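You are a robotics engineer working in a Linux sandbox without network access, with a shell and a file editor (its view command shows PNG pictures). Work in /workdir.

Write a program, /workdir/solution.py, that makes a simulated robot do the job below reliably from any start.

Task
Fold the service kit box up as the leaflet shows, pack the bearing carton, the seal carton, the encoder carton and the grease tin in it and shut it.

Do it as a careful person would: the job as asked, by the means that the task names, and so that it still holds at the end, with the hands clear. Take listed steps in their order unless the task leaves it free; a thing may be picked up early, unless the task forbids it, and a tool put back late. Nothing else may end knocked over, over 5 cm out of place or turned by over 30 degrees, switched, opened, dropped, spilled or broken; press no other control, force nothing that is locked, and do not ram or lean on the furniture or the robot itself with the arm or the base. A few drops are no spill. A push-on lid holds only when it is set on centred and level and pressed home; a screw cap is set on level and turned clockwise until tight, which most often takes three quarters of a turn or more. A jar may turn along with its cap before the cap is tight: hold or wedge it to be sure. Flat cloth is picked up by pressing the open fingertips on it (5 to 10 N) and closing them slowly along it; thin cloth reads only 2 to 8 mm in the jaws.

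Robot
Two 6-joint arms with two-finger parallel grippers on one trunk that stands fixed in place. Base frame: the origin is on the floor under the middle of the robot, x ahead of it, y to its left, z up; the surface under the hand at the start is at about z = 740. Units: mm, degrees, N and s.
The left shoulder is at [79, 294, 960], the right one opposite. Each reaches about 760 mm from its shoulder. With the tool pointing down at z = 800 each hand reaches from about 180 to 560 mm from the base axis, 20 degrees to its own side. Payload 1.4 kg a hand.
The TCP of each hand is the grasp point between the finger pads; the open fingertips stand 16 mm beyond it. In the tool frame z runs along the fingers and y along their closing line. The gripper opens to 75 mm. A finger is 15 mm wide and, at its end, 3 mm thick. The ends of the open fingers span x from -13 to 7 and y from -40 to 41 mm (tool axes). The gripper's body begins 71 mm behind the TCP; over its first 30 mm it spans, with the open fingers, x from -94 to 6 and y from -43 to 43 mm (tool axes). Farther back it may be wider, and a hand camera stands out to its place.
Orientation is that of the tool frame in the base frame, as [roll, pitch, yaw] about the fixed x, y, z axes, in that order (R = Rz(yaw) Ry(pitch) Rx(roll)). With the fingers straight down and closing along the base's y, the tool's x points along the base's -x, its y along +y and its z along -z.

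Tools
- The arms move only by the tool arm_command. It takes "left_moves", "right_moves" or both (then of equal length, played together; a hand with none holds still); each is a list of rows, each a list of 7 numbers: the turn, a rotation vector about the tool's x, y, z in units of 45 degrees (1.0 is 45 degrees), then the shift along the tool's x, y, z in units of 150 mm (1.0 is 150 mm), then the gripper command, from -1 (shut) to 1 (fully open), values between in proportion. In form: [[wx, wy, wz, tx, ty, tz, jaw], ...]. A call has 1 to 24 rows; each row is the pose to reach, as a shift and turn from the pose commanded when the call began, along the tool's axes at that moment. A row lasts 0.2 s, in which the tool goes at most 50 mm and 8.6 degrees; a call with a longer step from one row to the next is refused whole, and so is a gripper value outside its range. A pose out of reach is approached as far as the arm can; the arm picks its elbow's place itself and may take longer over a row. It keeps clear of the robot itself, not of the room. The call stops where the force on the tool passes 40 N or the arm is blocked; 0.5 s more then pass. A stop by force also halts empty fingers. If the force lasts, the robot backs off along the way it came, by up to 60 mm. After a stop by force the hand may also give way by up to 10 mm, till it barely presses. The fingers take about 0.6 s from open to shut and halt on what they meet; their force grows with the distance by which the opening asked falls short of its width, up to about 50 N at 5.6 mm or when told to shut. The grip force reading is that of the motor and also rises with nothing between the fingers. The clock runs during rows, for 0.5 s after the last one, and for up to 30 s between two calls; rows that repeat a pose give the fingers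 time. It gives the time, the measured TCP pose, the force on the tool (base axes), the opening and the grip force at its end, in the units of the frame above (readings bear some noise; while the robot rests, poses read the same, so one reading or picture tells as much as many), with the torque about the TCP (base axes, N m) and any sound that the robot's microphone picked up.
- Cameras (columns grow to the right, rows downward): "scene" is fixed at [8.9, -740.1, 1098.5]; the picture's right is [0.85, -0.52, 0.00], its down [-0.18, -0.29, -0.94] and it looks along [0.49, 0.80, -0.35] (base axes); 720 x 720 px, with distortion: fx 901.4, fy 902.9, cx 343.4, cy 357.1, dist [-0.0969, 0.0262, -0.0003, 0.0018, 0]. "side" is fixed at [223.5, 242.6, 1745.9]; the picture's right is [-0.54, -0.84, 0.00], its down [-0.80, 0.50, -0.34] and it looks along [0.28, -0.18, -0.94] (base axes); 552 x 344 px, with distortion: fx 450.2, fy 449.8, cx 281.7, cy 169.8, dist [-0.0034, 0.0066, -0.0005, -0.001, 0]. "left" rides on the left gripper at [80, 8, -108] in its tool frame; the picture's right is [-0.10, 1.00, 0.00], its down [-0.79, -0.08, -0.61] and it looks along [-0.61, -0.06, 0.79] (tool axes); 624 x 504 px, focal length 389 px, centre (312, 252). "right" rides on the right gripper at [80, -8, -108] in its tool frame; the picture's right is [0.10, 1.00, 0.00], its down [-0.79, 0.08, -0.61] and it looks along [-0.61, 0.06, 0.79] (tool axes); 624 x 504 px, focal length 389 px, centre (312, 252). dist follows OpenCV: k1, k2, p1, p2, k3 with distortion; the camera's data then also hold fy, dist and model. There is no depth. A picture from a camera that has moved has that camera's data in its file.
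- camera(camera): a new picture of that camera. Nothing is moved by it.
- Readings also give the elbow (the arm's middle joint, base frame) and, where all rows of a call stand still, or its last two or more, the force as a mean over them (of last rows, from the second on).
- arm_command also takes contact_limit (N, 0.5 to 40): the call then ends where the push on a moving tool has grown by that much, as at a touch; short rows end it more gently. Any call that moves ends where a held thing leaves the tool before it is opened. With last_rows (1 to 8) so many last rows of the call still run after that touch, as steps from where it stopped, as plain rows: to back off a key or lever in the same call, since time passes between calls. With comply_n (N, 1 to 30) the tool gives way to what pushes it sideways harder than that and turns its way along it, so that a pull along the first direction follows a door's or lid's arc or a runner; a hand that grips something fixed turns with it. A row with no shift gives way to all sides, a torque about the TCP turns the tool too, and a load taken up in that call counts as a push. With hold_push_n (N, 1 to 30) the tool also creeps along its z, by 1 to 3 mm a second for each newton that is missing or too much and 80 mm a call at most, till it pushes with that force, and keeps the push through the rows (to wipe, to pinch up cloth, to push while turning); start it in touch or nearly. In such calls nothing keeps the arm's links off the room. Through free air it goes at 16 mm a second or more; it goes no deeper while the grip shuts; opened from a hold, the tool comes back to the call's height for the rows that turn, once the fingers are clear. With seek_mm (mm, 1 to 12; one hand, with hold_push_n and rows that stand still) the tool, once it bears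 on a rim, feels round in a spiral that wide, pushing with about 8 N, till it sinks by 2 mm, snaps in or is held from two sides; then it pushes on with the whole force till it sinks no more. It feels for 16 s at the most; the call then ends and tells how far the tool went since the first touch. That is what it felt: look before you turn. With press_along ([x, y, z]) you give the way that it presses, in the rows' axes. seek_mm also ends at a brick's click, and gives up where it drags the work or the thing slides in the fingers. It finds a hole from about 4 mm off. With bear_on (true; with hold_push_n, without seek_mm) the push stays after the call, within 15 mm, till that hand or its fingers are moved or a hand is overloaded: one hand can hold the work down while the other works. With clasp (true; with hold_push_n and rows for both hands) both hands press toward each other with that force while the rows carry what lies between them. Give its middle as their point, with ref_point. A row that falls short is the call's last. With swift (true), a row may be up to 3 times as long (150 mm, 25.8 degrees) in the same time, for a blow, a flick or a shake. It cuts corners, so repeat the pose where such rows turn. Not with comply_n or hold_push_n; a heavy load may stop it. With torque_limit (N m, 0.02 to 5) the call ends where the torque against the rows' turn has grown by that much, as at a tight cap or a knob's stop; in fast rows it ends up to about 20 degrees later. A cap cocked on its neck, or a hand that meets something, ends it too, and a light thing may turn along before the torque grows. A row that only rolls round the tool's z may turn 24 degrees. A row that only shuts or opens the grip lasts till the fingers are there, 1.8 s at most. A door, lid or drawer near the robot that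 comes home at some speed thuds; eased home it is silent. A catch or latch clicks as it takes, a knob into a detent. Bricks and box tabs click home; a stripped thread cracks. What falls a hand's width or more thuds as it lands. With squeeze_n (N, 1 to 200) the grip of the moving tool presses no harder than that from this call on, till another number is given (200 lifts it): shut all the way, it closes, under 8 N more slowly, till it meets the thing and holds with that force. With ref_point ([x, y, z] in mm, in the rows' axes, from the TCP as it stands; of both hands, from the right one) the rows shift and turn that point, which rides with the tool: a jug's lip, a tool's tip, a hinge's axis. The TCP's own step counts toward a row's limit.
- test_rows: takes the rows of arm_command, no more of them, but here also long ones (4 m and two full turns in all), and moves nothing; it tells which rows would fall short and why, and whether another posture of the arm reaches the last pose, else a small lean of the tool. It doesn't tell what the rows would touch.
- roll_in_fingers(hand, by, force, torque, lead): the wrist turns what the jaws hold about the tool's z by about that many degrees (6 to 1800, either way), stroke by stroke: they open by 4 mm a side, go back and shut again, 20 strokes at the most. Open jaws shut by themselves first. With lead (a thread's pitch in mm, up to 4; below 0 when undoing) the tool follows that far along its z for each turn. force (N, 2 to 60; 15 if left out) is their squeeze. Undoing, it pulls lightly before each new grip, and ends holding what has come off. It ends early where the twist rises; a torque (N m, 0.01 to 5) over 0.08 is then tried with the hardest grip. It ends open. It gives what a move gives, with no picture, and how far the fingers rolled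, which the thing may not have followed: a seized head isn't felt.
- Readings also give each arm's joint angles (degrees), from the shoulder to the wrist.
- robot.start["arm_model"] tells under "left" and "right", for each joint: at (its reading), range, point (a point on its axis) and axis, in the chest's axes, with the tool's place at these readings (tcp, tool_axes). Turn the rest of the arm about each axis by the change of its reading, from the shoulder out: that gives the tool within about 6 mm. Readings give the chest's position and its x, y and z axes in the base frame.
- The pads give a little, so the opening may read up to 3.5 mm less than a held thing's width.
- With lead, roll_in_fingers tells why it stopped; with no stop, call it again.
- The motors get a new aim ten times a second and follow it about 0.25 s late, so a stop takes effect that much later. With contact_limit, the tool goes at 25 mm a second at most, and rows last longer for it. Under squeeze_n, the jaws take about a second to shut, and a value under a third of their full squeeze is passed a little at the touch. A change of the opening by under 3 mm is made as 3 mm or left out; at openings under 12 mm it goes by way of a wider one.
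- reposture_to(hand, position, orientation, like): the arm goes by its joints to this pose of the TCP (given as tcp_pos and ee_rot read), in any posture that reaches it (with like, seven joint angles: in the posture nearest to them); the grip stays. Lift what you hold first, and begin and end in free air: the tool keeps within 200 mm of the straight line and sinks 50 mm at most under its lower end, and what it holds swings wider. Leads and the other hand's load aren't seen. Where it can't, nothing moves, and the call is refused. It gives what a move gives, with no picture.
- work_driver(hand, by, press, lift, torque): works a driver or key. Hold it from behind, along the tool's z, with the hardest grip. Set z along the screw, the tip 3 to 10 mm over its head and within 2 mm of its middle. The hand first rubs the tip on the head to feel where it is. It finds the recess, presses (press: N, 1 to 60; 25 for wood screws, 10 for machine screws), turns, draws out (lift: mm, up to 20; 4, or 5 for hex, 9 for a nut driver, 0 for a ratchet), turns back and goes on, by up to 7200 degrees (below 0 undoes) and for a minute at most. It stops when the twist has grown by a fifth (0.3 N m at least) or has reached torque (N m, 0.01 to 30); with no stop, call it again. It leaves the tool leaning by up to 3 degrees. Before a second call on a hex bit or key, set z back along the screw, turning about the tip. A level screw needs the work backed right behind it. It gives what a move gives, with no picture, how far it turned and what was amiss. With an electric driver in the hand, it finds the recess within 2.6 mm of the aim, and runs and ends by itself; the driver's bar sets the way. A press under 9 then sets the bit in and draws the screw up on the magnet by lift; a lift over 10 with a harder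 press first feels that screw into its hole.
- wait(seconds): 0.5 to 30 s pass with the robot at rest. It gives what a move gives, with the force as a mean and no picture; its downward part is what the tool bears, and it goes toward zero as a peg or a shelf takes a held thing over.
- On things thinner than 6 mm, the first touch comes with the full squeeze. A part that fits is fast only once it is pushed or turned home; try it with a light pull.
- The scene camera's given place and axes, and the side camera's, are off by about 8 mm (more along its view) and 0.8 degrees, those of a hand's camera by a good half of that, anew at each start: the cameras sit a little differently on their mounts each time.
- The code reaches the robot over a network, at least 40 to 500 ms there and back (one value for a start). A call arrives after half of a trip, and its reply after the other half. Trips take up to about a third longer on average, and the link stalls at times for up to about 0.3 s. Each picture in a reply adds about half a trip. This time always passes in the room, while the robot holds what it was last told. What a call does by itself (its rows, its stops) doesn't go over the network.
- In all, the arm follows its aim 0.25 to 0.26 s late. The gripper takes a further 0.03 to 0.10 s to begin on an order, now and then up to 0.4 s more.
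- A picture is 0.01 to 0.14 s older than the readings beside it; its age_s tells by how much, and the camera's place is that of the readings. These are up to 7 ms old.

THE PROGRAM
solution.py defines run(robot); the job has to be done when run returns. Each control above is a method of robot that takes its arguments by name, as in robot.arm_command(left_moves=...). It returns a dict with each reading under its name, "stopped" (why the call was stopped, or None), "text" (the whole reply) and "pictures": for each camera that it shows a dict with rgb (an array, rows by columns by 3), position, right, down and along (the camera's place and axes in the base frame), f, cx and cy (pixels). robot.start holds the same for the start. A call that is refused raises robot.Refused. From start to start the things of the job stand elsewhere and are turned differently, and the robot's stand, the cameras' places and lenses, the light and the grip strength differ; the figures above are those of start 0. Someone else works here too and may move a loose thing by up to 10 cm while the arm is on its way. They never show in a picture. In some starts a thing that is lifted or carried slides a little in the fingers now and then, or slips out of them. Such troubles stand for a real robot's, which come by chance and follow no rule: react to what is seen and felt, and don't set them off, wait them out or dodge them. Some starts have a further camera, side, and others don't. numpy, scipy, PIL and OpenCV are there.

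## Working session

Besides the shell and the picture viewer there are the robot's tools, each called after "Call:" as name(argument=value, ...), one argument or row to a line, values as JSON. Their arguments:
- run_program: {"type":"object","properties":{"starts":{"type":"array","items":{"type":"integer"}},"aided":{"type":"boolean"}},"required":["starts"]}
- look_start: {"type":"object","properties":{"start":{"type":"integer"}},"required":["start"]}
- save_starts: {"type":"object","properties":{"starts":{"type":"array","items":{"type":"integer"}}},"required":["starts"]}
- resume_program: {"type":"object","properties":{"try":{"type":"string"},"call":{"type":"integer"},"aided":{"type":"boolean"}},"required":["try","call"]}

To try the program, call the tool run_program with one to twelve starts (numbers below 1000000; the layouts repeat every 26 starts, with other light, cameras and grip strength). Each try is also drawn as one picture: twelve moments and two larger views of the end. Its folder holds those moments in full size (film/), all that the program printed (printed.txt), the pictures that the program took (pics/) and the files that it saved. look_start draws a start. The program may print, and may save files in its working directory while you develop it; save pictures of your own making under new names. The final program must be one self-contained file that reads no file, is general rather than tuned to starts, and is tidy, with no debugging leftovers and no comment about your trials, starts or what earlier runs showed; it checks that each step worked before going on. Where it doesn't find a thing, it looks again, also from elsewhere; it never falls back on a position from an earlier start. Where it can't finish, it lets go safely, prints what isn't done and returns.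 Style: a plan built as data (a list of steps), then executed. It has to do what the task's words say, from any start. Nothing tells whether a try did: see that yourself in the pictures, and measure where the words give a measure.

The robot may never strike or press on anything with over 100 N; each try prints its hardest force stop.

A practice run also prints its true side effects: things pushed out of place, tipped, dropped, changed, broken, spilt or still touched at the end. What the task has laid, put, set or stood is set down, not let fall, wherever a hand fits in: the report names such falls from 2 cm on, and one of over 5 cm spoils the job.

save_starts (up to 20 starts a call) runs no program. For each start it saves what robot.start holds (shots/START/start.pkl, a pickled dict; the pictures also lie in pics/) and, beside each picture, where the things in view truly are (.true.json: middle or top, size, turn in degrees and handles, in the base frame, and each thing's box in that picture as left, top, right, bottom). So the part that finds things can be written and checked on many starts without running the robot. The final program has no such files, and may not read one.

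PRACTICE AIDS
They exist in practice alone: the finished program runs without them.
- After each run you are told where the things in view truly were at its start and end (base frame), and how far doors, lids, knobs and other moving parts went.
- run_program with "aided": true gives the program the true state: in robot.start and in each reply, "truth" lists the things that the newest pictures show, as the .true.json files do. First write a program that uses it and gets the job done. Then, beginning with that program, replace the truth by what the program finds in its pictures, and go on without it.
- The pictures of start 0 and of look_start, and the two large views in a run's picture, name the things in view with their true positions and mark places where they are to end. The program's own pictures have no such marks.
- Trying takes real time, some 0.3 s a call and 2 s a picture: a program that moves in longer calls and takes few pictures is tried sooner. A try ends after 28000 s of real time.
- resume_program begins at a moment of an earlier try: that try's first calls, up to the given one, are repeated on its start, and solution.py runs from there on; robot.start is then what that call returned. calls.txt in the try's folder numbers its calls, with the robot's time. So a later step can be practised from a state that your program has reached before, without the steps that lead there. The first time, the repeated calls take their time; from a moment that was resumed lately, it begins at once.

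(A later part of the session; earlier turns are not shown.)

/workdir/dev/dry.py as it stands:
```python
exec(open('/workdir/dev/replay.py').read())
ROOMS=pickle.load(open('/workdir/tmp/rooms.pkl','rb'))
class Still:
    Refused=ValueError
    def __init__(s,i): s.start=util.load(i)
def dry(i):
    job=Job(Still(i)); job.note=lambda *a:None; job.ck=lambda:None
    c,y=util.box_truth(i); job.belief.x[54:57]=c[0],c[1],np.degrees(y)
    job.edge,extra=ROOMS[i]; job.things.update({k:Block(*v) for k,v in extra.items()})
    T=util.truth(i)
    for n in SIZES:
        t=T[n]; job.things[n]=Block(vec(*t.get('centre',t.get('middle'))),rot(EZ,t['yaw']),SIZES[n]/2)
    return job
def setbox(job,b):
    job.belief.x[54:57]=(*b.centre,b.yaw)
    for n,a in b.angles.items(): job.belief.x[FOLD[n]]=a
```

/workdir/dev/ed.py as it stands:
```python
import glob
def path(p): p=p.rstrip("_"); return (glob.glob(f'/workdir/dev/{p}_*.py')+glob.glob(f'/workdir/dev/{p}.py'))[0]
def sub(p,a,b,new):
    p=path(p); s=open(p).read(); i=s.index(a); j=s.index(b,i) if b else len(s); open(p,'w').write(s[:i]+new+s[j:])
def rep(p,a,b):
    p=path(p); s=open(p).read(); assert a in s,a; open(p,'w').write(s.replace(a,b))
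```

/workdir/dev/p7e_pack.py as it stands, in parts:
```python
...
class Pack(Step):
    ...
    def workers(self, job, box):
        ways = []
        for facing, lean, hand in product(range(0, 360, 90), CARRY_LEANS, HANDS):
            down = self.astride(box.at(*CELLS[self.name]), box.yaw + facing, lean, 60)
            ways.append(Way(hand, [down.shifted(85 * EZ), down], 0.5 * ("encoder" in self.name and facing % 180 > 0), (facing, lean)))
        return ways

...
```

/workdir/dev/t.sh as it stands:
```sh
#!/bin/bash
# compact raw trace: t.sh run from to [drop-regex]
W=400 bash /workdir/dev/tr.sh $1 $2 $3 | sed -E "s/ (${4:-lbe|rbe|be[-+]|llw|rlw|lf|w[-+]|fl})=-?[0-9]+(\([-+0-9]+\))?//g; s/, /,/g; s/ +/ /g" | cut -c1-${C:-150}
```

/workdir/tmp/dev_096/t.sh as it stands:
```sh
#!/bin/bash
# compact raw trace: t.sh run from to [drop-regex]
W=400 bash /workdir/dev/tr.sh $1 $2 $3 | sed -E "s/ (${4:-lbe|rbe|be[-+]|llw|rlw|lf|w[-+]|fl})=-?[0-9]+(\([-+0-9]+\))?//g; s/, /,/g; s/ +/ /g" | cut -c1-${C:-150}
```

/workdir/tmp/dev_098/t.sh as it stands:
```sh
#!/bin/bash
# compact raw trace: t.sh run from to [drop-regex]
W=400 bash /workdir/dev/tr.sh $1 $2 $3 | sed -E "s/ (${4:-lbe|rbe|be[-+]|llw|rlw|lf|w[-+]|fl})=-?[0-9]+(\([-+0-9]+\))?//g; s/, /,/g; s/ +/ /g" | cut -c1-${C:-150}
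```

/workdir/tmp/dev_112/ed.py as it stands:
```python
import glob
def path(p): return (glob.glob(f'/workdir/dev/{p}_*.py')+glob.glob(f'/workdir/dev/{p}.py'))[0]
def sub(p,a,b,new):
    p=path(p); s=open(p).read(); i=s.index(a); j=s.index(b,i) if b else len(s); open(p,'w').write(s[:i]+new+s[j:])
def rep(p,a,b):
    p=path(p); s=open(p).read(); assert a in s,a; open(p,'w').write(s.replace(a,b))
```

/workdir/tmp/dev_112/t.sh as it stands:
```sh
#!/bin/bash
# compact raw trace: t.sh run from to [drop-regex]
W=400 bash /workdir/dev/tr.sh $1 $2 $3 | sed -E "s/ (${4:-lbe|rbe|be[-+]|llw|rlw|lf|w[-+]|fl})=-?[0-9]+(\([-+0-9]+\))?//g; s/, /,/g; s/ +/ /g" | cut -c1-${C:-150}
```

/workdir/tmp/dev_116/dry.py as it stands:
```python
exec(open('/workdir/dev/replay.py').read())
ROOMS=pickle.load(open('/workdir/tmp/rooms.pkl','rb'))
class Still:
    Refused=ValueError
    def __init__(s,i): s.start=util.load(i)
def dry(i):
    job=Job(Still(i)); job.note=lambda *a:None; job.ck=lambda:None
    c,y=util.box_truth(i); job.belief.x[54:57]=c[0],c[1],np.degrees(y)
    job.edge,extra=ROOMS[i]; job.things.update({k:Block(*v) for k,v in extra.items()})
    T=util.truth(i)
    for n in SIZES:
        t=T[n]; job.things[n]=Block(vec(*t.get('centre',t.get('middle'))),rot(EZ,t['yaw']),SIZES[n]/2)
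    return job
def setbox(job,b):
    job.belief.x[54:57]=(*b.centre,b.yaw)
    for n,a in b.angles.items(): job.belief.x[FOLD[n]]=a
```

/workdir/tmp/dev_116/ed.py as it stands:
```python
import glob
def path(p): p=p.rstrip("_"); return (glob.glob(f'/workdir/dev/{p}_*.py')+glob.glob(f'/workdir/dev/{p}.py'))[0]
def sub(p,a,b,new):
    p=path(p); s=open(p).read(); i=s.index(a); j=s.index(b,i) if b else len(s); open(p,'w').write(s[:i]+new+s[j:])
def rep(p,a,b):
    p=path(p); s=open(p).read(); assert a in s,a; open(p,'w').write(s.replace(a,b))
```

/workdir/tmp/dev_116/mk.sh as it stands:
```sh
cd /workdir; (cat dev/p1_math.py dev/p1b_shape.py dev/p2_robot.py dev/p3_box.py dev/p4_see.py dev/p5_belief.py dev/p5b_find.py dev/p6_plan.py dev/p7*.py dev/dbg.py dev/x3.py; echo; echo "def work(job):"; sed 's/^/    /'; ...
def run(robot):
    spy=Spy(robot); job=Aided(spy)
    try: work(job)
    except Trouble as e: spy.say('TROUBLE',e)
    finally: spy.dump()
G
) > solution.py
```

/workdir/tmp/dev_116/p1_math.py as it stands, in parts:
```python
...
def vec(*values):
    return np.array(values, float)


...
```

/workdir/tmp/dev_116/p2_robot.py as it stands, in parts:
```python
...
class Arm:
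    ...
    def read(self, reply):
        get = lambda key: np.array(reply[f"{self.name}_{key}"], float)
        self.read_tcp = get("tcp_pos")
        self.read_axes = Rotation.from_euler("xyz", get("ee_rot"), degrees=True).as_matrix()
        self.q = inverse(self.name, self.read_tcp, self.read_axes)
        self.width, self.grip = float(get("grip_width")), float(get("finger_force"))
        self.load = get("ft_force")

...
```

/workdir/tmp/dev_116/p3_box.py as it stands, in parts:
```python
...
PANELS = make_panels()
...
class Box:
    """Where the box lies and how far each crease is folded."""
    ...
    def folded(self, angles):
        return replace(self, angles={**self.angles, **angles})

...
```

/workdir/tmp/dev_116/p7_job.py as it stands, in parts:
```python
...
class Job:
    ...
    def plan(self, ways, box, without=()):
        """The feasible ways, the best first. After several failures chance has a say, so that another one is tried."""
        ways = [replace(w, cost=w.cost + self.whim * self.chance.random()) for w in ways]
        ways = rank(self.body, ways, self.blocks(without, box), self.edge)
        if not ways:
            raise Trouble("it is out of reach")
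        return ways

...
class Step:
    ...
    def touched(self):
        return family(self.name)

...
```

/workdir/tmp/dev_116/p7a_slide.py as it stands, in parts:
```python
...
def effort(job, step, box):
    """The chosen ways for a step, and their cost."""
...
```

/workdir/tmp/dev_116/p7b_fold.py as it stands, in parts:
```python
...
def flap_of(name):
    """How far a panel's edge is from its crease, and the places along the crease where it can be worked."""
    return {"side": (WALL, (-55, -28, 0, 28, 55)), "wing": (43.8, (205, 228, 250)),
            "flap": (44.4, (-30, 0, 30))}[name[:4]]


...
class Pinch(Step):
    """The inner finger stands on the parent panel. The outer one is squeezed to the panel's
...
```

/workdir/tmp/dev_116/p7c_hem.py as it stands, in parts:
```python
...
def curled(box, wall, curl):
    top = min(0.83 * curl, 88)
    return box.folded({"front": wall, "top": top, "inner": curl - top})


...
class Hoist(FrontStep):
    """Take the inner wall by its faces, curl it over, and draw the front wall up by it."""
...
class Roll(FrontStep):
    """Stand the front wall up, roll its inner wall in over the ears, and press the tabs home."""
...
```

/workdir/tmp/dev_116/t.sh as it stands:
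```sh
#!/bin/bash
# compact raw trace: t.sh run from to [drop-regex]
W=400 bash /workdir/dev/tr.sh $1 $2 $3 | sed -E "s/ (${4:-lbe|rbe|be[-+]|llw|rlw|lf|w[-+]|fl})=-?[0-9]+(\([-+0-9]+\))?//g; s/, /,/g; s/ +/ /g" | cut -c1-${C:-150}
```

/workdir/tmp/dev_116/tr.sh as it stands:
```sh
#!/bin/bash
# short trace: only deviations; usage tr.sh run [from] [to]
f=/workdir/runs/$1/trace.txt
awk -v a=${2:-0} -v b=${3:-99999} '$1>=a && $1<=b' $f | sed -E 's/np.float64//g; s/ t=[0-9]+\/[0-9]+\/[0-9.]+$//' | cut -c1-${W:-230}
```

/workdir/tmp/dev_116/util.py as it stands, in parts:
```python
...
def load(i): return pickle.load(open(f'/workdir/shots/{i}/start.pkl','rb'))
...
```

```bash
cd /workdir; cat > tmp/e2.py <<'E'
from ed import *
rep('p7b','''"flap": (44.4, (-30, 0, 30))}[name[:4]]''','''"flap": (44.4, (-30, 0, 30)), "top": (57.6, (-16, 0, 16))}[name[:4]]''')
E
cd dev; PYTHONPATH=. python3 ../tmp/e2.py; cd ..; bash dev/mk.sh < tmp/full.txt; cat > tmp/t9.py <<'E'
exec(open('/workdir/dev/dry.py').read())
job=dry(3); job.things={}; job.edge=250
A={**dict.fromkeys(PANELS,0.0),'side+':84,'side-':84,**{f'{e} ear{m}':89 for e in('front','back') for m in '+-'}}
for x,y,yaw in ((355,40,-15),(380,0,0),(380,0,15),(405,-40,0),(405,-40,195),(380,-40,180),(430,0,15),(380,80,0)):
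    b=Box(vec(x,y),yaw,dict(A)); setbox(job,b); out=[]
    st=Pinch('top',30,22)
    try:
        ws=job.plan(st.workers(job,b),b,st.touched()); out=[(w.hand[0],w.detail[0].stance,w.detail[1],round(float(w.cost),1)) for w in ws[:4]]
    except Trouble as e: out=e
    print(x,y,yaw,out,'hoist %.1f roll %.1f'%(effort(job,Hoist('front',28,18),b.folded({'top':25}))[0],effort(job,Roll('inner',100,90),curled(b,28,46))[0]))
E
python3 tmp/t9.py
```

```text
355 40 -15 it is out of reach hoist 5.5 roll 20.0
380 0 0 it is out of reach hoist 3.3 roll 4.6
380 0 15 it is out of reach hoist 3.6 roll 5.7
405 -40 0 it is out of reach hoist 3.6 roll 5.6
405 -40 195 it is out of reach hoist 4.9 roll 5.1
380 -40 180 it is out of reach hoist 4.0 roll 4.7
430 0 15 it is out of reach hoist 4.2 roll 20.0
380 80 0 it is out of reach hoist 4.3 roll 4.6
```

```bash
cd /workdir; for s in 12 13 15; do echo "--- $s"; bash dev/br.sh 116_start$s 380 | cut -c1-420; done
```

```text
--- 12
 0/39 @380,3,-0  t=803
389 hoist front  (R,(15,1,8),3.2),(L,-15,45,1.2) -> 26(+3)/46(-4) @382,2,-0  t=837
407 roll inner  (R,(-40,1,-8),2.9),(L,-15,45,2.7) -> {437 ! stopped in row 4 (right hand): the held thing left the tool; the commanded pose is now th} {443 ! stopped in row 4 (right hand): the arm was blocked; the commanded pose is now the measure} {448 awkward pinch wing+ 4.3 to [430. 0.] 30.0} {452 TROUBLE pinch wing+ the left hand does not get to its place} 0 @381,5,2 to=88(-7) in=91(+7) t=964
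464 pinch wing+  (L,(250,-1,-25),40,5.0) -> 15 @381,6,2 to=88(-7) in=91(+7) t=993
478 pinch wing+  (L,(205,-1,-10),52,4.2) -> 32 @381,4,2 to=88(-7) in=91(+7) t=1015
493 pinch wing+  (L,(205,-1,-10),52,4.2) -> 71 @382,4,2 to=88(-7) in=91(+7) t=1036
507 fold wing+  (L,(205,-1,0),0.8) -> 92 @381,5,3 to=88(-7) in=91(+7) t=1059
525 pinch wing-  (L,(205,1,0),40,2.2) -> 5 @379,4,3 to=88(-7) in=91(+7) t=1079
539 pinch wing-  (L,(205,1,0),40,2.4) -> {550 ! stopped in row 8 (left hand): the force on the tool passed its limit at 40 N (the reading} 10 @379,3,3 to=88(-7) in=91(+7) t=1099
553 pinch wing-  (L,(205,1,0),40,2.3) -> 19 @380,2,2 to=88(-7) in=91(+7) t=1120
568 pinch wing-  (L,(205,1,0),40,2.2) -> 24 @380,0,2 to=88(-7) in=91(+7) t=1140
583 pinch wing-  (L,(205,1,0),40,2.2) -> 32 @380,-1,1 to=88(-7) in=91(+7) t=1162
598 fold wing-  (L,(205,1,15),0.5) -> 53(+17) @387,-3,-1 to=88(-7) in=91(+7) w-=53(+17) t=1186
616 fold wing-  (L,(205,1,15),0.6) -> 17(+45) @393,-8,-5 to=88(-7) in=91(+7) w-=17(+45) t=1210
634 fold wing-  (L,(205,1,30),1.1) -> 16(+41) @394,-8,-5 to=88(-7) in=91(+7) w-=16(+41) t=1232
652 fold wing-  (L,(205,1,30),1.0) -> 16(+36) @394,-8,-4 to=88(-7) in=91(+7) w-=16(+36) t=1255
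670 fold wing-  (L,(205,1,15),1.0) -> 16(+31) @398,-7,-5 to=88(-7) in=91(+7) w-=16(+31) t=1279
688 fold wing-  (L,(205,1,42),1.6) -> 16(+24) @398,-9,-5 to=88(-7) in=91(+7) w-=16(+24) t=1304
706 fold wing-  (L,(205,1,15),1.1) -> 16(+17) {724 LEFT ['fold wing-', 'pinch flap', 'fold flap', 'peel back', 'raise back', 'pack bearing car} @402,-8,-6 to=88(-7) in=91(+7) w-=16(+17) t=1329
--- 13
 0/0 @402,-78,-30  t=884
384 curl top  (R,(0,1,-8),2.6),(L,-15,20,2.5) -> 0/0 @403,-79,-30  t=913
399 curl top  (R,(0,1,-8),3.5),(L,-15,20,1.6) -> 0/25(-3) {414 awkward hoist front 7.0 to [380. 40.] 15.0} @383,40,14  t=1003
428 hoist front  (R,(15,1,8),2.6),(L,-15,45,1.9) -> 26(-9)/43(+15) @383,40,14 fr=26(-9) to=43(+15) t=1040
447 hoist front  (R,(15,1,8),2.1),(L,-15,45,1.9) -> 28(-3)/44(+6) @384,40,14 to=44(+6) t=1077
467 roll inner  (R,(-40,1,-8),4.6),(L,-15,45,1.9) -> {492 ! stopped in row 2 (right hand): the held thing left the tool; the commanded pose is now th} {493 ! stopped in row 3 (left hand): the arm was blocked; the commanded pose is now the measured} {493 TROUBLE roll inner stopped in row 3 (left hand): the arm was blocked; the commanded pose is} 52/44(+5)/52(-5) @381,51,14 to=44(+5) in=52(-5) t=1165
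505 roll inner  (R,(-40,1,-8),5.4),(L,-15,45,2.0) -> {514 ! stopped in row 4 (left hand): the arm was blocked (hand on something outside); the comman} {514 TROUBLE roll inner stopped in row 4 (left hand): the arm was blocked (hand on something out} 51/44(+4)/52(-4) @379,53,13 s-=76(+7) t=1227
526 roll inner  (R,(-40,1,-8),5.9),(L,-15,45,2.4) -> {536 ! stopped in row 4 (left hand): the arm was blocked (hand on something outside); the comman} {536 TROUBLE roll inner stopped in row 4 (left hand): the arm was blocked (hand on something out} 51/44(+4)/52(-4) @377,54,12 s-=75(+9) be-=79(+9) t=1290
548 roll inner  (R,(-40,1,-8),5.6),(L,-15,45,2.8) -> {587 ! stopped in row 4 (right hand): the arm was blocked (hand on something outside); the comma} {588 ! stopped in row 10 (right hand): the force on the tool passed its limit at 40 N (the readi} {589 ! stopped in row 10 (right hand): the arm was blocked (hand on something outside); the comm} {594 ! stopped in row 4 (right hand): the arm was blocked (hand on someth
618 roll inner  (R,(-40,1,20),6.1),(L,15,45,3.2) -> {621 TROUBLE roll inner the holding hand did not land on the card} 53/39(+7)/55(-8) @406,-12,13 be-=38(+50) to=39(+7) in=55(-8) t=1475
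633 roll inner  (R,(-40,1,0),7.0),(L,-15,45,2.5) -> {659 ! stopped in row 1 (right hand): the held thing left the tool; the commanded pose is now th} {662 ! stopped in row 1 (right hand): the held thing left the tool; the commanded pose is now th} {664 ! stopped in row 7 (left hand): the arm was blocked; the commanded pose is now the measured} {664 TROUBLE roll inner stopped in row 7 (left hand): the arm was blocked;
--- 15
393 twist front ear-  (R,(-1,0),25,2.6),(L,0,(160.0),0.2) -> 86(+4)/89 {410 awkward twist front ear+ 20.0 to [430. 0.] -15.0} @430,0,-15  t=798
425 twist front ear+  (R,(1,0),0,3.9),(L,-45,(160.0),0.2) -> 81(+3)/87 @428,-1,-15  t=836
442 twist back ear-  (L,(-1,0),25,2.5),(R,0,(-160.0),0.2) -> 88(-3)/88 {459 awkward twist back ear+ 20.0 to [430. 0.] 15.0} @428,6,15  t=931
474 twist back ear+  (L,(1,15),0,3.7),(R,-45,(-160.0),0.2) -> 87(-3)/88 @430,5,16  t=969
491 curl top  (R,(-15,1,8),0.6),(L,-15,20,1.1) -> 0/31 @430,5,16  t=1008
508 hoist front  (R,(-15,1,32),2.4),(L,15,20,1.4) -> 22/43(+3) {526 awkward roll inner 20.0 to [430. -40.] 15.0} {541 awkward roll inner 20.0 to [430. -40.] 15.0} @435,-42,16  t=1137
555 roll inner  (R,(-40,1,8),6.7),(L,-15,20,1.5) -> {582 ! stopped in row 2 (right hand): the held thing left the tool; the commanded pose is now th} {584 ! stopped in row 1 (right hand): the held thing left the tool; the commanded pose is now th} {591 ! stopped in row 4 (right hand): the arm was blocked; the commanded pose is now the measure} {601 awkward pinch wing+ 3.6 to [480. -40.] 45.0} {605 TROUBLE pinch wing+
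617 pinch wing+  (L,(250,-1,-10),52,3.6) -> 20 @433,-39,14  t=1270
632 pinch wing+  (L,(250,-1,-10),52,3.6) -> 34 @432,-40,14  t=1292
646 fold wing+  (L,(250,-1,0),0.7) -> {660 ! stopped in row 1 (left hand): the held thing left the tool; the commanded pose is now the} 55 @423,-51,17  t=1318
666 fold wing+  (L,(250,-1,0),0.5) -> 93 {684 TROUBLE pinch wing- it is out of reach} 0(+75) {696 awkward fold wing- 20.0 to [455. -40.] 15.0} @453,-39,16 w-=0(+75) t=1435
711 fold wing-  (L,(228,1,30),0.5) -> 0(+75) LOST@730 {730 TROUBLE fold wing- the box does not look as it should} {732 ! heard: thud} 0 {742 TROUBLE fold wing- it is out of reach} 0 {754 TROUBLE pinch wing- it is out of reach} 0 {766 TROUBLE pinch wing- it is out of reach} 0 {778 TROUBLE pinch wing- it is out of reach} 0 {790 TROUBLE pinch wing- it is out of reach} 0 {802 LEFT ['pinch wing-', 'fold wing-', 'pinch fla
```

```bash
cd /workdir; for s in 6 7 8 14; do echo "--- $s"; bash dev/br.sh 116_start$s 400 | grep -v 'curl top' | sed -E 's/stopped in row [0-9]+ //g; s/; the comman[^}]*//g; s/ (to|in|fe[-+]|be[-+])=[0-9]+\([-+][0-9]\)//g' | cut -c1-560; done
```

```text
--- 6
 0/29 {407 awkward hoist front 6.4 to [380. -80.] 180.0} @389,-78,181  t=899
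422 hoist front  (L,(0,-1,8),3.1),(R,15,45,1.6) -> 23(-3)/46(+8) @391,-79,181 t=935
441 roll inner  (L,(40,-1,-8),3.9),(R,15,45,1.6) -> {466 ! (left hand): the held thing left the tool} {479 awkward pinch wing- 5.9 to [430. 0.] 150.0} {483 TROUBLE pinch wing- the right hand does not get to its place} 0 @393,-86,176  t=1062
495 pinch wing-  (R,(228,1,-25),40,5.9) -> 17 @392,-86,176  t=1093
510 pinch wing-  (R,(228,1,-25),40,5.9) -> 26 @392,-86,176  t=1115
524 pinch wing-  (R,(228,1,-25),40,5.9) -> 38 @392,-85,176  t=1138
537 fold wing-  (R,(205,1,-10),1.2) -> 68 @391,-84,176  t=1163
555 fold wing-  (R,(205,1,-10),1.1) -> 92 @390,-82,175  t=1189
573 pinch wing+  (R,(205,-1,15),40,2.0) -> 4(+3) @388,-82,175  t=1212
588 pinch wing+  (R,(205,-1,15),40,2.1) -> 16 @389,-82,175  t=1235
603 pinch wing+  (R,(205,-1,15),40,2.1) -> 23 @388,-82,175  t=1256
616 pinch wing+  (R,(205,-1,15),40,2.1) -> 30 @388,-82,175  t=1279
631 pinch wing+  (R,(205,-1,0),40,2.1) -> 63 @385,-81,175  t=1301
646 fold wing+  (R,(205,-1,15),0.7) -> 89 @387,-81,176  t=1326
664 pinch flap  (R,(30,1,0),52,0.9) -> 24(-3) @387,-82,176  t=1349
678 pinch flap  (R,(30,1,0),52,0.9) -> 55(-3) @387,-81,176  t=1371
693 fold flap  (R,(30,1,0),0.3) -> 73 @387,-81,176  t=1396
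711 peel back  (R,(-25,1,30),55,0.4),(L,(-48,-1,30),0.3) -> 17/0 @387,-81,175  t=1439
733 raise back  (R,(-30,1,25),1.5),(L,(-48,1,42),0.4) -> {745 TROUBLE raise back the box is not where it was} {748 ! left hand out of reach, approached as far as the arm can: row 15 (row 15: joint 4 at its } 11/0 {758 TROUBLE raise back it is out of reach} 11/0 {770 TROUBLE raise back it is out of reach} 11/0 {782 TROUBLE raise back it is out of reach} 11/0 {794 TROUBLE raise back it is out of reach} 11(-3)/0 {806 TROUBLE raise back it is out of reach} 11(-3)/0 {818 LEFT ['raise back', 'pack bearing carton', 'pack seal carton', 'pack encoder carton', 'pa
--- 7
 0/0 @382,-41,180  t=840
450 hoist front  (L,(0,-1,8),2.7),(R,15,45,1.8) -> 24/46(+3) @382,-41,179 s+=79(+5) t=959
467 roll inner  (L,(40,-1,-8),2.9),(R,15,45,2.4) -> {506 awkward pinch wing- 5.6 to [430. 0.] 150.0} @432,1,150 t=1082
518 pinch wing-  (R,(250,1,0),52,1.2) -> 24 @431,3,150 t=1103
533 pinch wing-  (R,(250,1,0),52,1.2) -> 38 @431,4,150 t=1124
547 fold wing-  (R,(228,1,0),0.4) -> 70 @430,6,150 t=1147
564 fold wing-  (R,(228,1,0),0.4) -> 93 {582 awkward pinch wing+ 20.0 to [480. 0.] 150.0} {593 awkward pinch wing+ 20.0 to [505. 0.] 150.0} @503,-0,150  t=1241
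605 pinch wing+  (R,(205,-1,15),40,0.9) -> 14 @501,0,150 t=1261
619 pinch wing+  (R,(205,-1,15),52,0.9) -> 29 @501,1,150 t=1283
633 pinch wing+  (R,(205,-1,15),52,0.9) -> 66 @500,1,150 t=1304
647 fold wing+  (R,(250,-1,15),0.2) -> 86 @501,-0,151 t=1326
664 peel back  (R,(-25,1,30),42,2.5),(L,(40,-1,15),0.1) -> 1/13(-6) @503,2,150 li=13(-6) t=1364
684 raise back  (R,(-30,1,10),1.6),(L,(40,-1,15),0.1) -> 3(+6)/39(-9) @515,16,153 ba=3(+6) li=39(-9) t=1401
713 pack bearing carton  (R,180,40,(44.0),0.0),(R,90,40,2.9) -> @516,16,153 ba=2(+7) li=39(-9) t=1443
735 pack seal carton  (R,180,30,(46.0),0.0),(R,90,30,1.9) -> @515,17,153 ba=2(+7) li=39(-9) t=1469
755 pack encoder carton  (L,180,30,(46.0),0.0),(L,0,30,1.7) -> @513,16,152 ba=2(+6) li=39(-7) t=1498
776 pack grease tin  (L,270,0,(46.0),0.0),(L,90,0,2.7) -> {784 ! (left hand): the held thing left the tool} {784 TROUBLE pack grease tin (left hand): the held thing left the tool; the com} @516,17,152 t=1530
800 pack grease tin  (L,270,0,(46.0),0.0),(L,90,0,2.9) -> {803 TROUBLE pack grease tin it is not where it was} @516,17,152 t=1554
819 pack grease tin  (L,285,0,(46.0),0.0),(L,90,0,3.5) -> {822 TROUBLE pack grease tin it is not where it was} @516,17,152 t=1580
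838 pack grease tin  (L,240,30,(46.0),0.0),(L,270,30,3.0) -> {844 TROUBLE pack grease tin the fingers did not close on it} {874 TROUBLE pack grease tin it is not found} {904 TROUBLE pack grease tin it is not found} {916 LEFT ['pack grease tin', 'shut lid']} @515,17,152 t=1693
--- 8
 85(-5)/82 {415 awkward twist back ear+ 6.4 to [330. -40.] 0.0} @331,-40,-0  t=864
428 twist back ear+  (L,(1,15),0,2.4),(R,-45,(-160.0),0.2) -> 88(-3)/83 @332,-40,-0  t=899
507 hoist front  (R,(0,1,-8),2.7),(L,-15,45,1.2) -> 26/44(+6) @333,-40,0 t=1053
525 roll inner  (R,(-40,1,-8),2.8),(L,-15,45,2.9) -> {551 ! (right hand): the held thing left the tool} {554 ! (right hand): the held thing left the tool} @323,-37,-0  t=1141
567 pinch wing+  (L,(228,-1,-10),52,3.0) -> 19(-4) @324,-37,-1  t=1164
582 pinch wing+  (L,(228,-1,-10),52,3.2) -> 33 @324,-38,-1  t=1186
597 fold wing+  (L,(205,-1,0),0.7) -> 46 @304,-48,4  t=1209
616 fold wing+  (L,(205,-1,-10),0.8) -> 70 @301,-49,4  t=1239
635 fold wing+  (L,(205,-1,-10),0.8) -> 92 {653 awkward pinch wing- 20.0 to [455. -80.] 15.0} @451,-87,15  t=1306
667 pinch wing-  (L,(228,1,15),40,0.9) -> {671 TROUBLE pinch wing- the box is not where it was} 0 {683 awkward pinch wing- 20.0 to [ 455. -120.] 15.0} @452,-122,16  t=1375
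696 pinch wing-  (L,(228,1,15),40,1.0) -> 14 @451,-122,16  t=1402
712 pinch wing-  (L,(228,1,15),40,1.0) -> 22 @451,-122,16  t=1423
727 pinch wing-  (L,(228,1,15),40,1.0) -> 27 @449,-122,16  t=1444
741 pinch wing-  (L,(205,1,15),40,1.0) -> 32 @448,-121,16  t=1463
754 fold wing-  (L,(250,1,15),0.3) -> {768 ! (left hand): the held thing left the tool} 61 @460,-117,15  t=1488
773 fold wing-  (L,(250,1,15),0.4) -> 92 @461,-117,15  t=1510
791 peel back  (L,(25,-1,42),42,2.3),(R,(-40,1,15),0.1) -> 11/0 @464,-120,15  t=1548
814 peel back  (L,(25,-1,42),42,3.8),(R,(-40,1,15),0.1) -> 11/0 {837 awkward raise back 20.0 to [ 430. -160.] 15.0} @427,-159,16  t=1617
850 raise back  (L,(0,-1,10),3.6),(R,(40,1,15),0.1) -> 33/0(+3) @430,-163,15 t=1654
878 pack bearing carton  (R,180,0,(44.0),0.0),(R,270,0,1.2) -> {880 TROUBLE pack bearing carton it is not where it was} @429,-163,15 t=1682
896 pack bearing carton  (R,180,0,(44.0),0.0),(R,270,0,1.2) -> {898 TROUBLE pack bearing carton it is not where it was} @429,-163,15 t=1705
914 pack bearing carton  (R,180,0,(44.0),0.0),(R,270,0,1.6) -> @429,-163,15 t=1740
936 pack seal carton  (R,270,0,(50.0),0.0),(R,270,0,1.4) -> @429,-162,15 t=1766
957 pack encoder carton  (L,180,30,(46.0),0.0),(L,90,30,3.3) -> {960 TROUBLE pack encoder carton it is not where it was} @429,-162,15 t=1788
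976 pack encoder carton  (L,180,30,(46.0),0.0),(L,90,30,3.4) -> {994 TROUBLE pack encoder carton it is not seen in the box} @430,-163,15 t=1834
1022 pack encoder carton  (R,195,0,(46.0),0.0),(R,180,0,1.5) -> {1043 awkward pack grease tin 20.0 to [430. -80.] 0.0} @429,-81,0 t=1915
1057 pack grease tin  (L,150,30,(46.0),0.0),(L,180,30,2.4) -> @431,-81,0 t=1942
1075 shut lid  (L,(0,-1,10),0.4),(R,,0.2) -> 90/43 75/54 @430,-85,0 fl=71(+18) t=1994
1117 shut lid  (L,(0,-1,10),0.2),(R,,0.2) -> LOST@1127 {1127 TROUBLE shut lid the box does not look as it should} 48/42 @431,-84,-0 fl=71(+18) t=2030
1139 shut lid  (L,(0,-1,10),0.2),(R,,0.2) -> 79/56 69/56 @434,-84,-1 fl=56(+33) t=2103
1174 shut lid  (L,(0,-1,10),0.2),(R,,0.2) -> LOST@1183 {1183 TROUBLE shut lid the box does not look as it should} 51/50(-3) @435,-82,-1 fl=56(+33) t=2135
1195 shut lid  (L,(0,-1,10),0.2),(R,,0.2) -> 68(+3)/57(-3) 62/55 @452,-115,-2 fl=70(+19) t=2210
1236 shut lid  (L,(0,-1,10),0.2),(R,,0.4) -> LOST@1245 {1245 TROUBLE shut lid the box does not look as it should} 51/50 @453,-113,-2 fl=70(+18) t=2248
1277 pack bearing carton  (R,0,30,(44.0),0.0),(R,270,30,1.8) -> {1292 TROUBLE shut lid it is not seen in the box} {1308 TROUBLE pack encoder carton it is out of reach} {1324 TROUBLE pack grease tin it is out of reach} @453,-113,-2 fl=70(-10) t=2393
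1336 shut lid  (L,(0,-1,10),0.2),(R,,0.3) -> 72(+7)/56(-9) 72/56 @457,-125,-3 fl=67(+22) t=2446
1377 shut lid  (L,(0,-1,10),0.2),(R,,0.4) -> LOST@1387 {1387 TROUBLE shut lid the box does not look as it should} 50/50 {1403 TROUBLE shut lid it is out of reach} @459,-125,-3 fl=67(-6) t=2530
1415 shut lid  (L,(0,-1,10),0.2),(R,,0.4) -> 76(+3)/56(-4) 70/56 @465,-130,-4 fl=56(+33) t=2585
1455 shut lid  (L,(0,-1,10),0.2),(R,,0.4) -> LOST@1464 {1464 TROUBLE shut lid the box does not look as it should} 51/51 @466,-127,-4 fl=56(+33) t=2623
1476 shut lid  (L,(0,-1,10),0.2),(R,,0.3) -> 67(+10)/57(-13) 62(+3)/56 @481,-162,-6 fl=60(+29) t=2692
1510 shut lid  (L,(0,-1,10),0.4),(R,,0.7) -> 66(+11)/57(-15) 56(+10)/54 {1548 LEFT ['shut lid']} @489,-208,-7 ba=56(+10) li=54 fl=68(+21) t=2736
--- 14
 22/50 @388,37,-1 s-=79(+5) t=854
405 roll inner  (R,(-40,1,-8),2.9),(L,-15,45,1.7) -> {444 ! (right hand): the arm was blocked} {449 awkward pinch wing+ 20.0 to [430. 0.] 30.0} {453 TROUBLE pinch wing+ the left hand does not get to its place} 0 {465 awkward pinch wing+ 20.0 to [430. 0.] 30.0} @432,-1,30 t=1032
480 pinch wing+  (L,(250,-1,0),52,1.4) -> 23 @432,1,30 t=1054
494 pinch wing+  (L,(250,-1,0),52,1.4) -> 63 @432,1,30 t=1076
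508 fold wing+  (L,(228,-1,0),0.4) -> 92 {526 awkward pinch wing- 20.0 to [505. -80.] 15.0} @504,-81,15 t=1151
540 pinch wing-  (L,(205,1,15),40,1.3) -> 14 {556 awkward pinch wing- 20.0 to [ 505. -120.] 15.0} @504,-118,15 t=1229
569 pinch wing-  (L,(205,1,15),40,1.3) -> 22 {584 awkward pinch wing- 20.0 to [505. -80.] 15.0} @506,-83,15 t=1299
598 pinch wing-  (L,(228,1,15),40,1.2) -> 26 @503,-82,15 t=1323
613 pinch wing-  (L,(205,1,15),40,1.2) -> 32 @502,-82,15 t=1348
629 fold wing-  (L,(250,1,30),0.7) -> 68 @503,-82,13 t=1372
647 fold wing-  (L,(250,1,42),1.0) -> 88 @504,-82,13 t=1397
665 pinch flap  (L,(-30,-1,15),40,1.1) -> 16(-5) @503,-76,13 fl=16(-5) t=1419
679 pinch flap  (L,(-30,-1,15),40,1.1) -> 24(-8) @503,-74,13 fl=24(-8) t=1441
694 pinch flap  (L,(-30,-1,15),40,1.1) -> 32(-4) @503,-76,13 t=1462
708 pinch flap  (L,(-30,-1,15),40,1.1) -> 66(-3) @503,-75,13 t=1484
722 peel back  (L,(25,-1,42),48,1.4),(R,(-40,1,15),0.1) -> 15/0 @503,-76,14 t=1522
744 raise back  (L,(0,-1,25),0.7),(R,(-40,1,15),0.1) -> 34(-6)/-0(+6) @505,-80,13 ba=34(-6) li=-0(+6) t=1558
773 pack bearing carton  (R,180,15,(44.0),0.0),(R,270,15,1.4) -> {794 TROUBLE pack seal carton it is out of reach} {821 awkward pack seal carton 20.0 to [455. -80.] 0.0} @456,-81,0 t=1666
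834 pack seal carton  (R,165,48,(46.0),0.0),(R,270,30,1.7) -> {836 TROUBLE pack seal carton it is not where it was} @457,-77,-0 t=1683
852 pack seal carton  (R,180,48,(46.0),0.0),(R,270,30,2.3) -> {867 TROUBLE pack seal carton it is not seen in the box} @457,-76,-0  t=1727
883 pack seal carton  (R,0,15,(46.0),0.0),(R,270,15,1.5) -> @457,-77,-0  t=1757
903 pack encoder carton  (L,180,15,(46.0),0.0),(L,90,15,1.8) -> @457,-77,0  t=1788
924 pack grease tin  (L,195,30,(46.0),0.0),(L,180,30,2.4) -> @459,-77,0  t=1816
940 shut lid  (L,(0,-1,10),0.5),(R,,0.1) -> 90/44 75/56 @457,-79,-0 fl=52(+37) t=1865
979 shut lid  (L,(0,-1,10),0.2),(R,,0.1) -> LOST@987 {987 TROUBLE shut lid the box does not look as it should} 50/48 {999 TROUBLE shut lid it is out of reach} 52 {1011 TROUBLE fold flap it is out of reach} 52 {1023 TROUBLE fold flap it is out of reach} 52 {1035 TROUBLE fold flap it is out of reach} 52 {1047 TROUBLE fold flap it is out of reach} 52 {1059 TROUBLE fold flap it is out of reach} {1065 LEFT ['fold flap', 'peel back', 'raise back', 'pack bearing carton', 'pack seal carton', '} @457,-77,-0 fl=52 t=2050
```

```bash
cd /workdir; cat > dev/calls.py <<'E'
import sys,pickle,numpy as np
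L=pickle.load(open(f'/workdir/runs/{sys.argv[1]}/log.pkl','rb'))
for n,name,r,p in L:
    if int(sys.argv[2])<=n<=int(sys.argv[3]) and name!='camera':
        print(n,name[:7],*[f"{h[0]} {np.round(r[h+'_tcp_pos']).astype(int).tolist()} {np.round(r[h+'_ee_rot']).astype(int).tolist()} F{np.round(r[h+'_ft_force']).astype(int).tolist()} w{r[h+'_grip_width']:.0f}" for h in (sys.argv[4:] or('left','right'))],(r['stopped'] or '')[:70])
E
for a in "14 436 453" "6 470 483" ; do set -- $a; C=190 bash dev/t.sh 116_start$1 $2 $3 | sed -E 's/ (ls|rs|lfe|rfe|s[-+]|fe[-+])=[0-9]+(\([-+0-9]+\))?//g'; python3 dev/calls.py 116_start$1 $(($3-4)) $3; done; grep -h -A1 "awkward pinch wing" runs/116_start{1,12,15}/trace.txt | grep slide
```

```text
436 w37 out (1,-1) in (-35,1) ph-2 w36 S6 [0,1,12] 22mm 3° | [3,2,14] fw=89 wt=45 iw=103 @385,40,-1
437 w30 out (0,-0) in (-34,1) ph-1 w34 S28 [-4,-5,10] 20mm 4° | [2,2,15] fw=89 wt=47 iw=102 @385,40,-1
438 w25 out (0,-0) in (-34,1) ph-1 w34 S28 [-2,-4,11] 22mm 4° | [0,2,17] fw=89 wt=48 iw=101 @385,40,-1
438 CHECKPOINT 438
439 leant out (1,5) in (-24,5) ph1 w26 S5 [-10,-7,2] 15mm 7° | [1,-1,15] fw=89 wt=55 iw=107 @390,43,1
440 w0 s50 p0 out (0,5) in (-8,6) ph-0 w8 S51 [1,1,5] 13mm 6° | [4,-2,15] fw=90 wt=62 iw=117 @390,43,1
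441 w0 s13 p0 out (0,5) in (-9,6) ph-1 w9 S16 [1,0,5] 13mm 6° | [4,-2,14] fw=90 wt=62 iw=117 @390,43,1
442 w0 s13 p12 out (0,4) in (-9,4) ph-0 w9 S16 [1,1,15] 35mm 9° | [3,-3,14] fw=90 wt=63 iw=116 @390,43,1
443 w0 s13 p22 out (1,2) in (-8,2) ph-0 w9 S17 [-4,-2,24] 61mm 12° | [4,-2,14] fw=90 wt=66 iw=114 @390,43,1
444 ! stopped in row 4 (right hand): the arm was blocked; the commanded pose is now the measured one
444 w0 s13 p33 out (2,6) in (-7,6) ph1 w9 S17 [2,1,0] 0mm 0° | [2,0,0] fw=90 wt=75 iw=106 @390,42,2
445 ! heard: click,click
445 w15 s13 p30 out (2,1) in (-13,2) ph-3 w15 S6 [4,-1,32] 80mm 13° | [1,0,1] fw=89 wt=88 iw=92 @390,42,1
449 look rs [[-4,1,0]] [(185,0),(231,0)] box 389,37,1 d(-1,-5,0.1) fr=90 to=87(-6) in=92(+6) 
449 CHECKPOINT 449
449 awkward pinch wing+ 20.0 to [430. 0.] 30.0
449 slide left side- (0,1,15) 0.1
452 look l [[-3,-2,0]] [(84,0)] box 392,39,1 d(2,-3,-0.1) fr=90 to=87(-6) in=92(+6) 
453 TROUBLE pinch wing+ the left hand does not get to its place
450 arm_com l [403, 86, 888] [172, 56, 112] F[-1, 1, 0] w75 r [339, -325, 1004] [180, 3, 175] F[1, 1, 0] w75 
451 arm_com l [333, 52, 891] [169, 24, 87] F[-5, 4, -2] w44 r [339, -325, 1004] [180, 3, 175] F[1, 1, 0] w75 
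453 arm_com l [339, 45, 873] [169, 24, 87] F[0, 1, 1] w44 r [339, -325, 1004] [180, 3, 175] F[0, 0, 0] w75 
470 w0 s50 p0 out (1,9) in (-8,9) ph1 w9 S47 [-2,1,3] 13mm 5° | [4,1,14] iw=110 wt=70 fw=90 @403,-77,-180
471 w0 s13 p0 out (1,9) in (-8,9) ph1 w9 S17 [-2,1,2] 13mm 4° | [4,1,14] iw=110 wt=70 fw=90 @403,-77,-180
472 w0 s13 p12 out (0,7) in (-9,7) ph0 w9 S17 [6,-2,11] 35mm 6° | [4,2,14] iw=110 wt=70 fw=90 @403,-77,-180
473 w0 s13 p22 out (1,4) in (-8,4) ph0 w9 S15 [-7,3,22] 65mm 9° | [5,1,12] iw=108 wt=72 fw=90 @403,-77,-180
474 w0 s13 p33 out (3,-2) in (-6,-3) ph1 w10 S16 [-2,2,29] 94mm 13° | [4,-1,13] iw=101 wt=80 fw=90 @403,-77,-180
475 ! heard: click,click
475 w15 s13 p30 out (3,11) in (-12,11) ph0 w15 S0 [-4,4,1] 100mm 14° | [0,-1,0] iw=100 wt=79 fw=90 @402,-77,179
479 look ls [[5,-6,0]] [(199,1),(421,0)] box 391,-86,176 d(-15,-1,0.3) fr=90 to=79 in=100 
479 CHECKPOINT 479
479 awkward pinch wing- 5.9 to [430. 0.] 150.0
479 slide right side+ (0,-1,15) 0.1
482 look r [[1,-3,0]] [(110,0)] box 391,-88,176 d(-15,-3,0.1) fr=90 to=79 in=100 
483 TROUBLE pinch wing- the right hand does not get to its place
480 arm_com l [338, 324, 1062] [-175, 15, -177] F[2, 0, 1] w75 r [408, -105, 904] [-171, 61, -123] F[0, 0, 0] w75 
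481 arm_com l [338, 324, 1062] [-175, 15, -177] F[2, 0, 1] w75 r [342, -72, 896] [-164, 27, -87] F[-2, -2, -2] w44 
483 arm_com l [338, 324, 1062] [-175, 15, -177] F[1, -1, 1] w75 r [348, -66, 881] [-164, 27, -87] F[-1, -2, 1] w44 
503 slide left side- (0, 1, 15) 0.1
599 slide left side+ (0, -1, 15) 0.1
448 slide left side- (0, 1, 15) 0.1
601 slide left side- (35, 1, 15) 0.1
```

```bash
cd /workdir; python3 - <<'E'
import pickle,glob,re,collections
L=pickle.load(open('runs/116_start6/log.pkl','rb'))
for n,name,r,p in L:
    if n in(475,): print(r['text'][:1500]); print(list(r))
c=collections.Counter()
for f in glob.glob('runs/11[36]_start*/log.pkl'):
    for n,name,r,p in pickle.load(open(f,'rb')):
        for l in r['text'].split('\n'):
            if not re.match(r'(left|right)_|time|chest',l): c[re.sub(r'-?[\d.]+','#',l)[:170]]+=1
for k,v in c.most_common(40): print(v,k)
E
```

```text
time: 1016.6
left_tcp_pos: [360.1, -11.3, 769.6]
left_ee_rot: [-177.6, -17.2, 178.7]
left_ft_force: [-3.7, 3.6, 1.0]
left_wrist_torque: [0.01, -0.05, -0.03]
left_grip_width: 15.0
left_finger_force: 0.1
left_joint angles: [38.1, 70.2, 0.0, 47.7, 74.6, 77.9, 35.8]
left_elbow: [271.0, 134.0, 1049.3]
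right_tcp_pos: [385.6, -118.0, 767.2]
right_ee_rot: [-179.4, 47.6, -132.0]
right_ft_force: [0.5, -0.6, 0.5]
right_wrist_torque: [0.08, -0.04, 0.05]
right_grip_width: 74.8
right_finger_force: 0.1
right_joint angles: [23.5, 26.1, 0.0, 145.0, -36.2, 72.7, -17.0]
right_elbow: [185.1, -245.9, 1197.0]
left joints allow a turn about the tool's z of: [160.0, -80.0]
chest position: [0.2, 0.2, 960.0]
chest axes: [[1.0, 0.0, 0.0], [0.0, 1.0, 0.0], [0.0, 0.0, 1.0]]
heard: click, click
['stopped', 'text', 'time', 'left_tcp_pos', 'left_ee_rot', 'left_ft_force', 'left_wrist_torque', 'left_grip_width', 'left_finger_force', 'left_joint angles', 'left_elbow', 'right_tcp_pos', 'right_ee_rot', 'right_ft_force', 'right_wrist_torque', 'right_grip_width', 'right_finger_force', 'right_joint angles', 'right_elbow', "left joints allow a turn about the tool's z of", 'chest position', 'chest axes', 'heard', 'truth']
6930 left joints allow a turn about the tool's z of: [#, #]
6292 right joints allow a turn about the tool's z of: [#, #]
3577 taken
2229 stops so far: #, the hardest at # N
812 stops so far: #
366 head pan, tilt: [#, #]
24 stopped in row # (right hand): the held thing left the tool; the commanded pose is now the measured one
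15 stopped in row # (left hand): the held thing left the tool; the commanded pose is now the measured one
13 heard: click, click
8 stopped in row # (right hand): the arm was blocked (hand on something outside); the commanded pose is now the measured one
7 stopped in row # (right hand): the arm was blocked; the commanded pose is now the measured one
6 stopped in row # (right hand): the force on the tool passed its limit at # N (the readings are from after the stop); the commanded pose is now the measured one
5 stopped in row # (left hand): the force on the tool passed its limit at # N (the readings are from after the stop); the commanded pose is now the measured one
4 stopped in row # (left hand): the arm was blocked (hand on something outside); the commanded pose is now the measured one
2 heard: thud
2 stopped in row # (left hand): the arm was blocked; the commanded pose is now the measured one
2 left hand out of reach, approached as far as the arm can: row # (row #: the arm would meet the robot's body; short by # mm and # degrees)
2 left hand out of reach, approached as far as the arm can: row # (row #: joint # at its end (# is at the shoulder); short by # mm and # degrees)
1 the left forearm leant on something, up to # N
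1 stopped in row # (left hand): the arm was blocked (forearm on something outside); the commanded pose is now the measured one
```

```bash
cd /workdir; C=150 bash dev/t.sh 116_start13 467 516 | sed -E 's/ (ls|rs|lfe|rfe|s[-+]|fe[-+])=[0-9]+(\([-+0-9]+\))?//g'; python3 dev/calls.py 116_start13 470 470 left;  python3 dev/calls.py 116_start13 485 493 left
```

```text
467 CHECKPOINT 467
467 == roll inner [('right',(-40,1,-8),4.6),('left',[-15,45],1.9)]
469 look l [[2,-1,0]] [(89,12)] box 382,41,14 d(-8,-1,0.5) fr=28(-3) to=44(+6) 
472 look r [[2,-2,-1]] [(179,13)] box 382,42,14 d(-8,-0,-0.4) fr=28 to=44(+5) 
476 out (41,17) in (7,84) ph-63 w75 S0 [8,0,-3] 3mm 0° | [1,-2,12] wt=44 fw=28 @390,42,14
477 out (38,23) in (5,91) ph-64 w75 S0 [4,-1,-2] 9mm 1° | [2,-1,12] wt=44 fw=34 @390,42,14
478 out (33,30) in (2,98) ph-65 w75 S0 [-2,0,-4] 13mm 2° | [2,-1,11] wt=44 fw=44 @390,42,14
479 out (28,35) in (-3,104) ph-66 w75 S0 [-2,-1,-2] 16mm 3° | [1,1,10] wt=44 fw=54 @390,42,14
480 out (23,38) in (-6,107) ph-67 w75 S0 [3,-2,-2] 18mm 3° | [1,1,13] wt=44 fw=60 @390,42,14
481 out (19,40) in (-10,109) ph-67 w75 S0 [0,-3,0] 16mm 3° | [1,3,10] wt=44 fw=66 @390,42,14
482 out (14,41) in (-14,111) ph-68 w75 S0 [4,-3,-1] 15mm 3° | [-2,2,10] wt=44 fw=73 @390,42,14
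483 out (9,41) in (-19,111) ph-68 w75 S0 [3,-3,0] 13mm 3° | [0,3,12] wt=44 fw=79 @390,42,14
484 out (6,41) in (-22,110) ph-68 w75 S0 [2,-3,-1] 13mm 3° | [1,2,12] wt=44 fw=84 @390,42,14
484 CHECKPOINT 484
485 w66 out (1,39) in (-26,100) ph-67 w66 S2 [-2,-4,1] 12mm 2° | [1,2,11] wt=42 fw=91 @390,42,14
486 w62 out (2,31) in (-34,82) ph-55 w62 S0 [-1,-3,-1] 6mm 1° | [0,2,12] wt=50 fw=90 iw=2 @390,42,14
487 w59 out (5,32) in (-38,73) ph-43 w60 S1 [1,-2,-1] 10mm 2° | [1,1,13] wt=53 fw=91 iw=10 @390,42,14
488 w54 out (6,32) in (-41,59) ph-30 w54 S1 [-3,-2,6] 25mm 5° | [1,0,14] wt=50 fw=91 iw=33 @390,42,14
489 w54 out (6,29) in (-41,56) ph-30 w54 S1 [-6,-3,6] 25mm 5° | [2,-1,13] wt=50 fw=91 iw=38 @390,42,14
490 w47 out (8,29) in (-37,41) ph-15 w47 S0 [-6,-6,10] 31mm 4° | [1,-1,14] wt=37 fw=91 iw=76 @390,42,14
491 w47 out (3,21) in (-43,34) ph-15 w47 S1 [-1,-2,8] 28mm 4° | [3,0,12] wt=37 fw=91 iw=82 @390,42,14
492 ! stopped in row 2 (right hand): the held thing left the tool; the commanded pose is now the measured one
493 ! stopped in row 3 (left hand): the arm was blocked; the commanded pose is now the measured one
493 TROUBLE roll inner stopped in row 3 (left hand): the arm was blocked; the commanded pose is now the measured one
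505 look sslr fr,to,in [[-1,-10,0],[0,-9,1]] [(227,4),(397,3),(132,0),(68,0)] box 381,51,14 d(-6,-1,-0.4) fr=52 to=4
505 == roll inner [('right',(-40,1,-8),5.4),('left',[-15,45],2.0)]
507 look l [[0,2,0]] [(120,5)] box 381,50,13 d(-6,-2,-0.5) fr=52 to=44(+5) in=52(-4) 
510 look r [[1,0,0]] [(174,4)] box 381,49,13 d(-7,-3,-0.8) fr=51 to=44(+5) in=52(-5) 
514 ! stopped in row 4 (left hand): the arm was blocked (hand on something outside); the commanded pose is now the measured one
514 TROUBLE roll inner stopped in row 4 (left hand): the arm was blocked (hand on something outside); the commanded pose is now the measured one
470 arm_com l [357, 88, 753] [176, 41, 131] F[-2, 2, 21] w75 
485 arm_com l [356, 86, 754] [176, 43, 131] F[1, 2, 11] w75 
486 arm_com l [356, 86, 754] [176, 43, 131] F[0, 2, 12] w75 
487 arm_com l [356, 87, 754] [176, 43, 131] F[1, 1, 13] w75 
488 arm_com l [357, 88, 753] [176, 43, 131] F[1, 0, 14] w74 
489 arm_com l [357, 88, 753] [176, 43, 131] F[2, -1, 13] w74 
490 arm_com l [357, 88, 753] [176, 43, 131] F[1, -1, 14] w74 
491 arm_com l [357, 88, 753] [176, 43, 131] F[3, 0, 12] w74 
492 arm_com l [366, 84, 760] [175, 45, 131] F[0, 0, 0] w75 stopped in row 2 (right hand): the held thing left the tool; the comma
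493 arm_com l [367, 83, 761] [175, 45, 131] F[0, -1, 0] w75 stopped in row 3 (left hand): the arm was blocked; the commanded pose 
```

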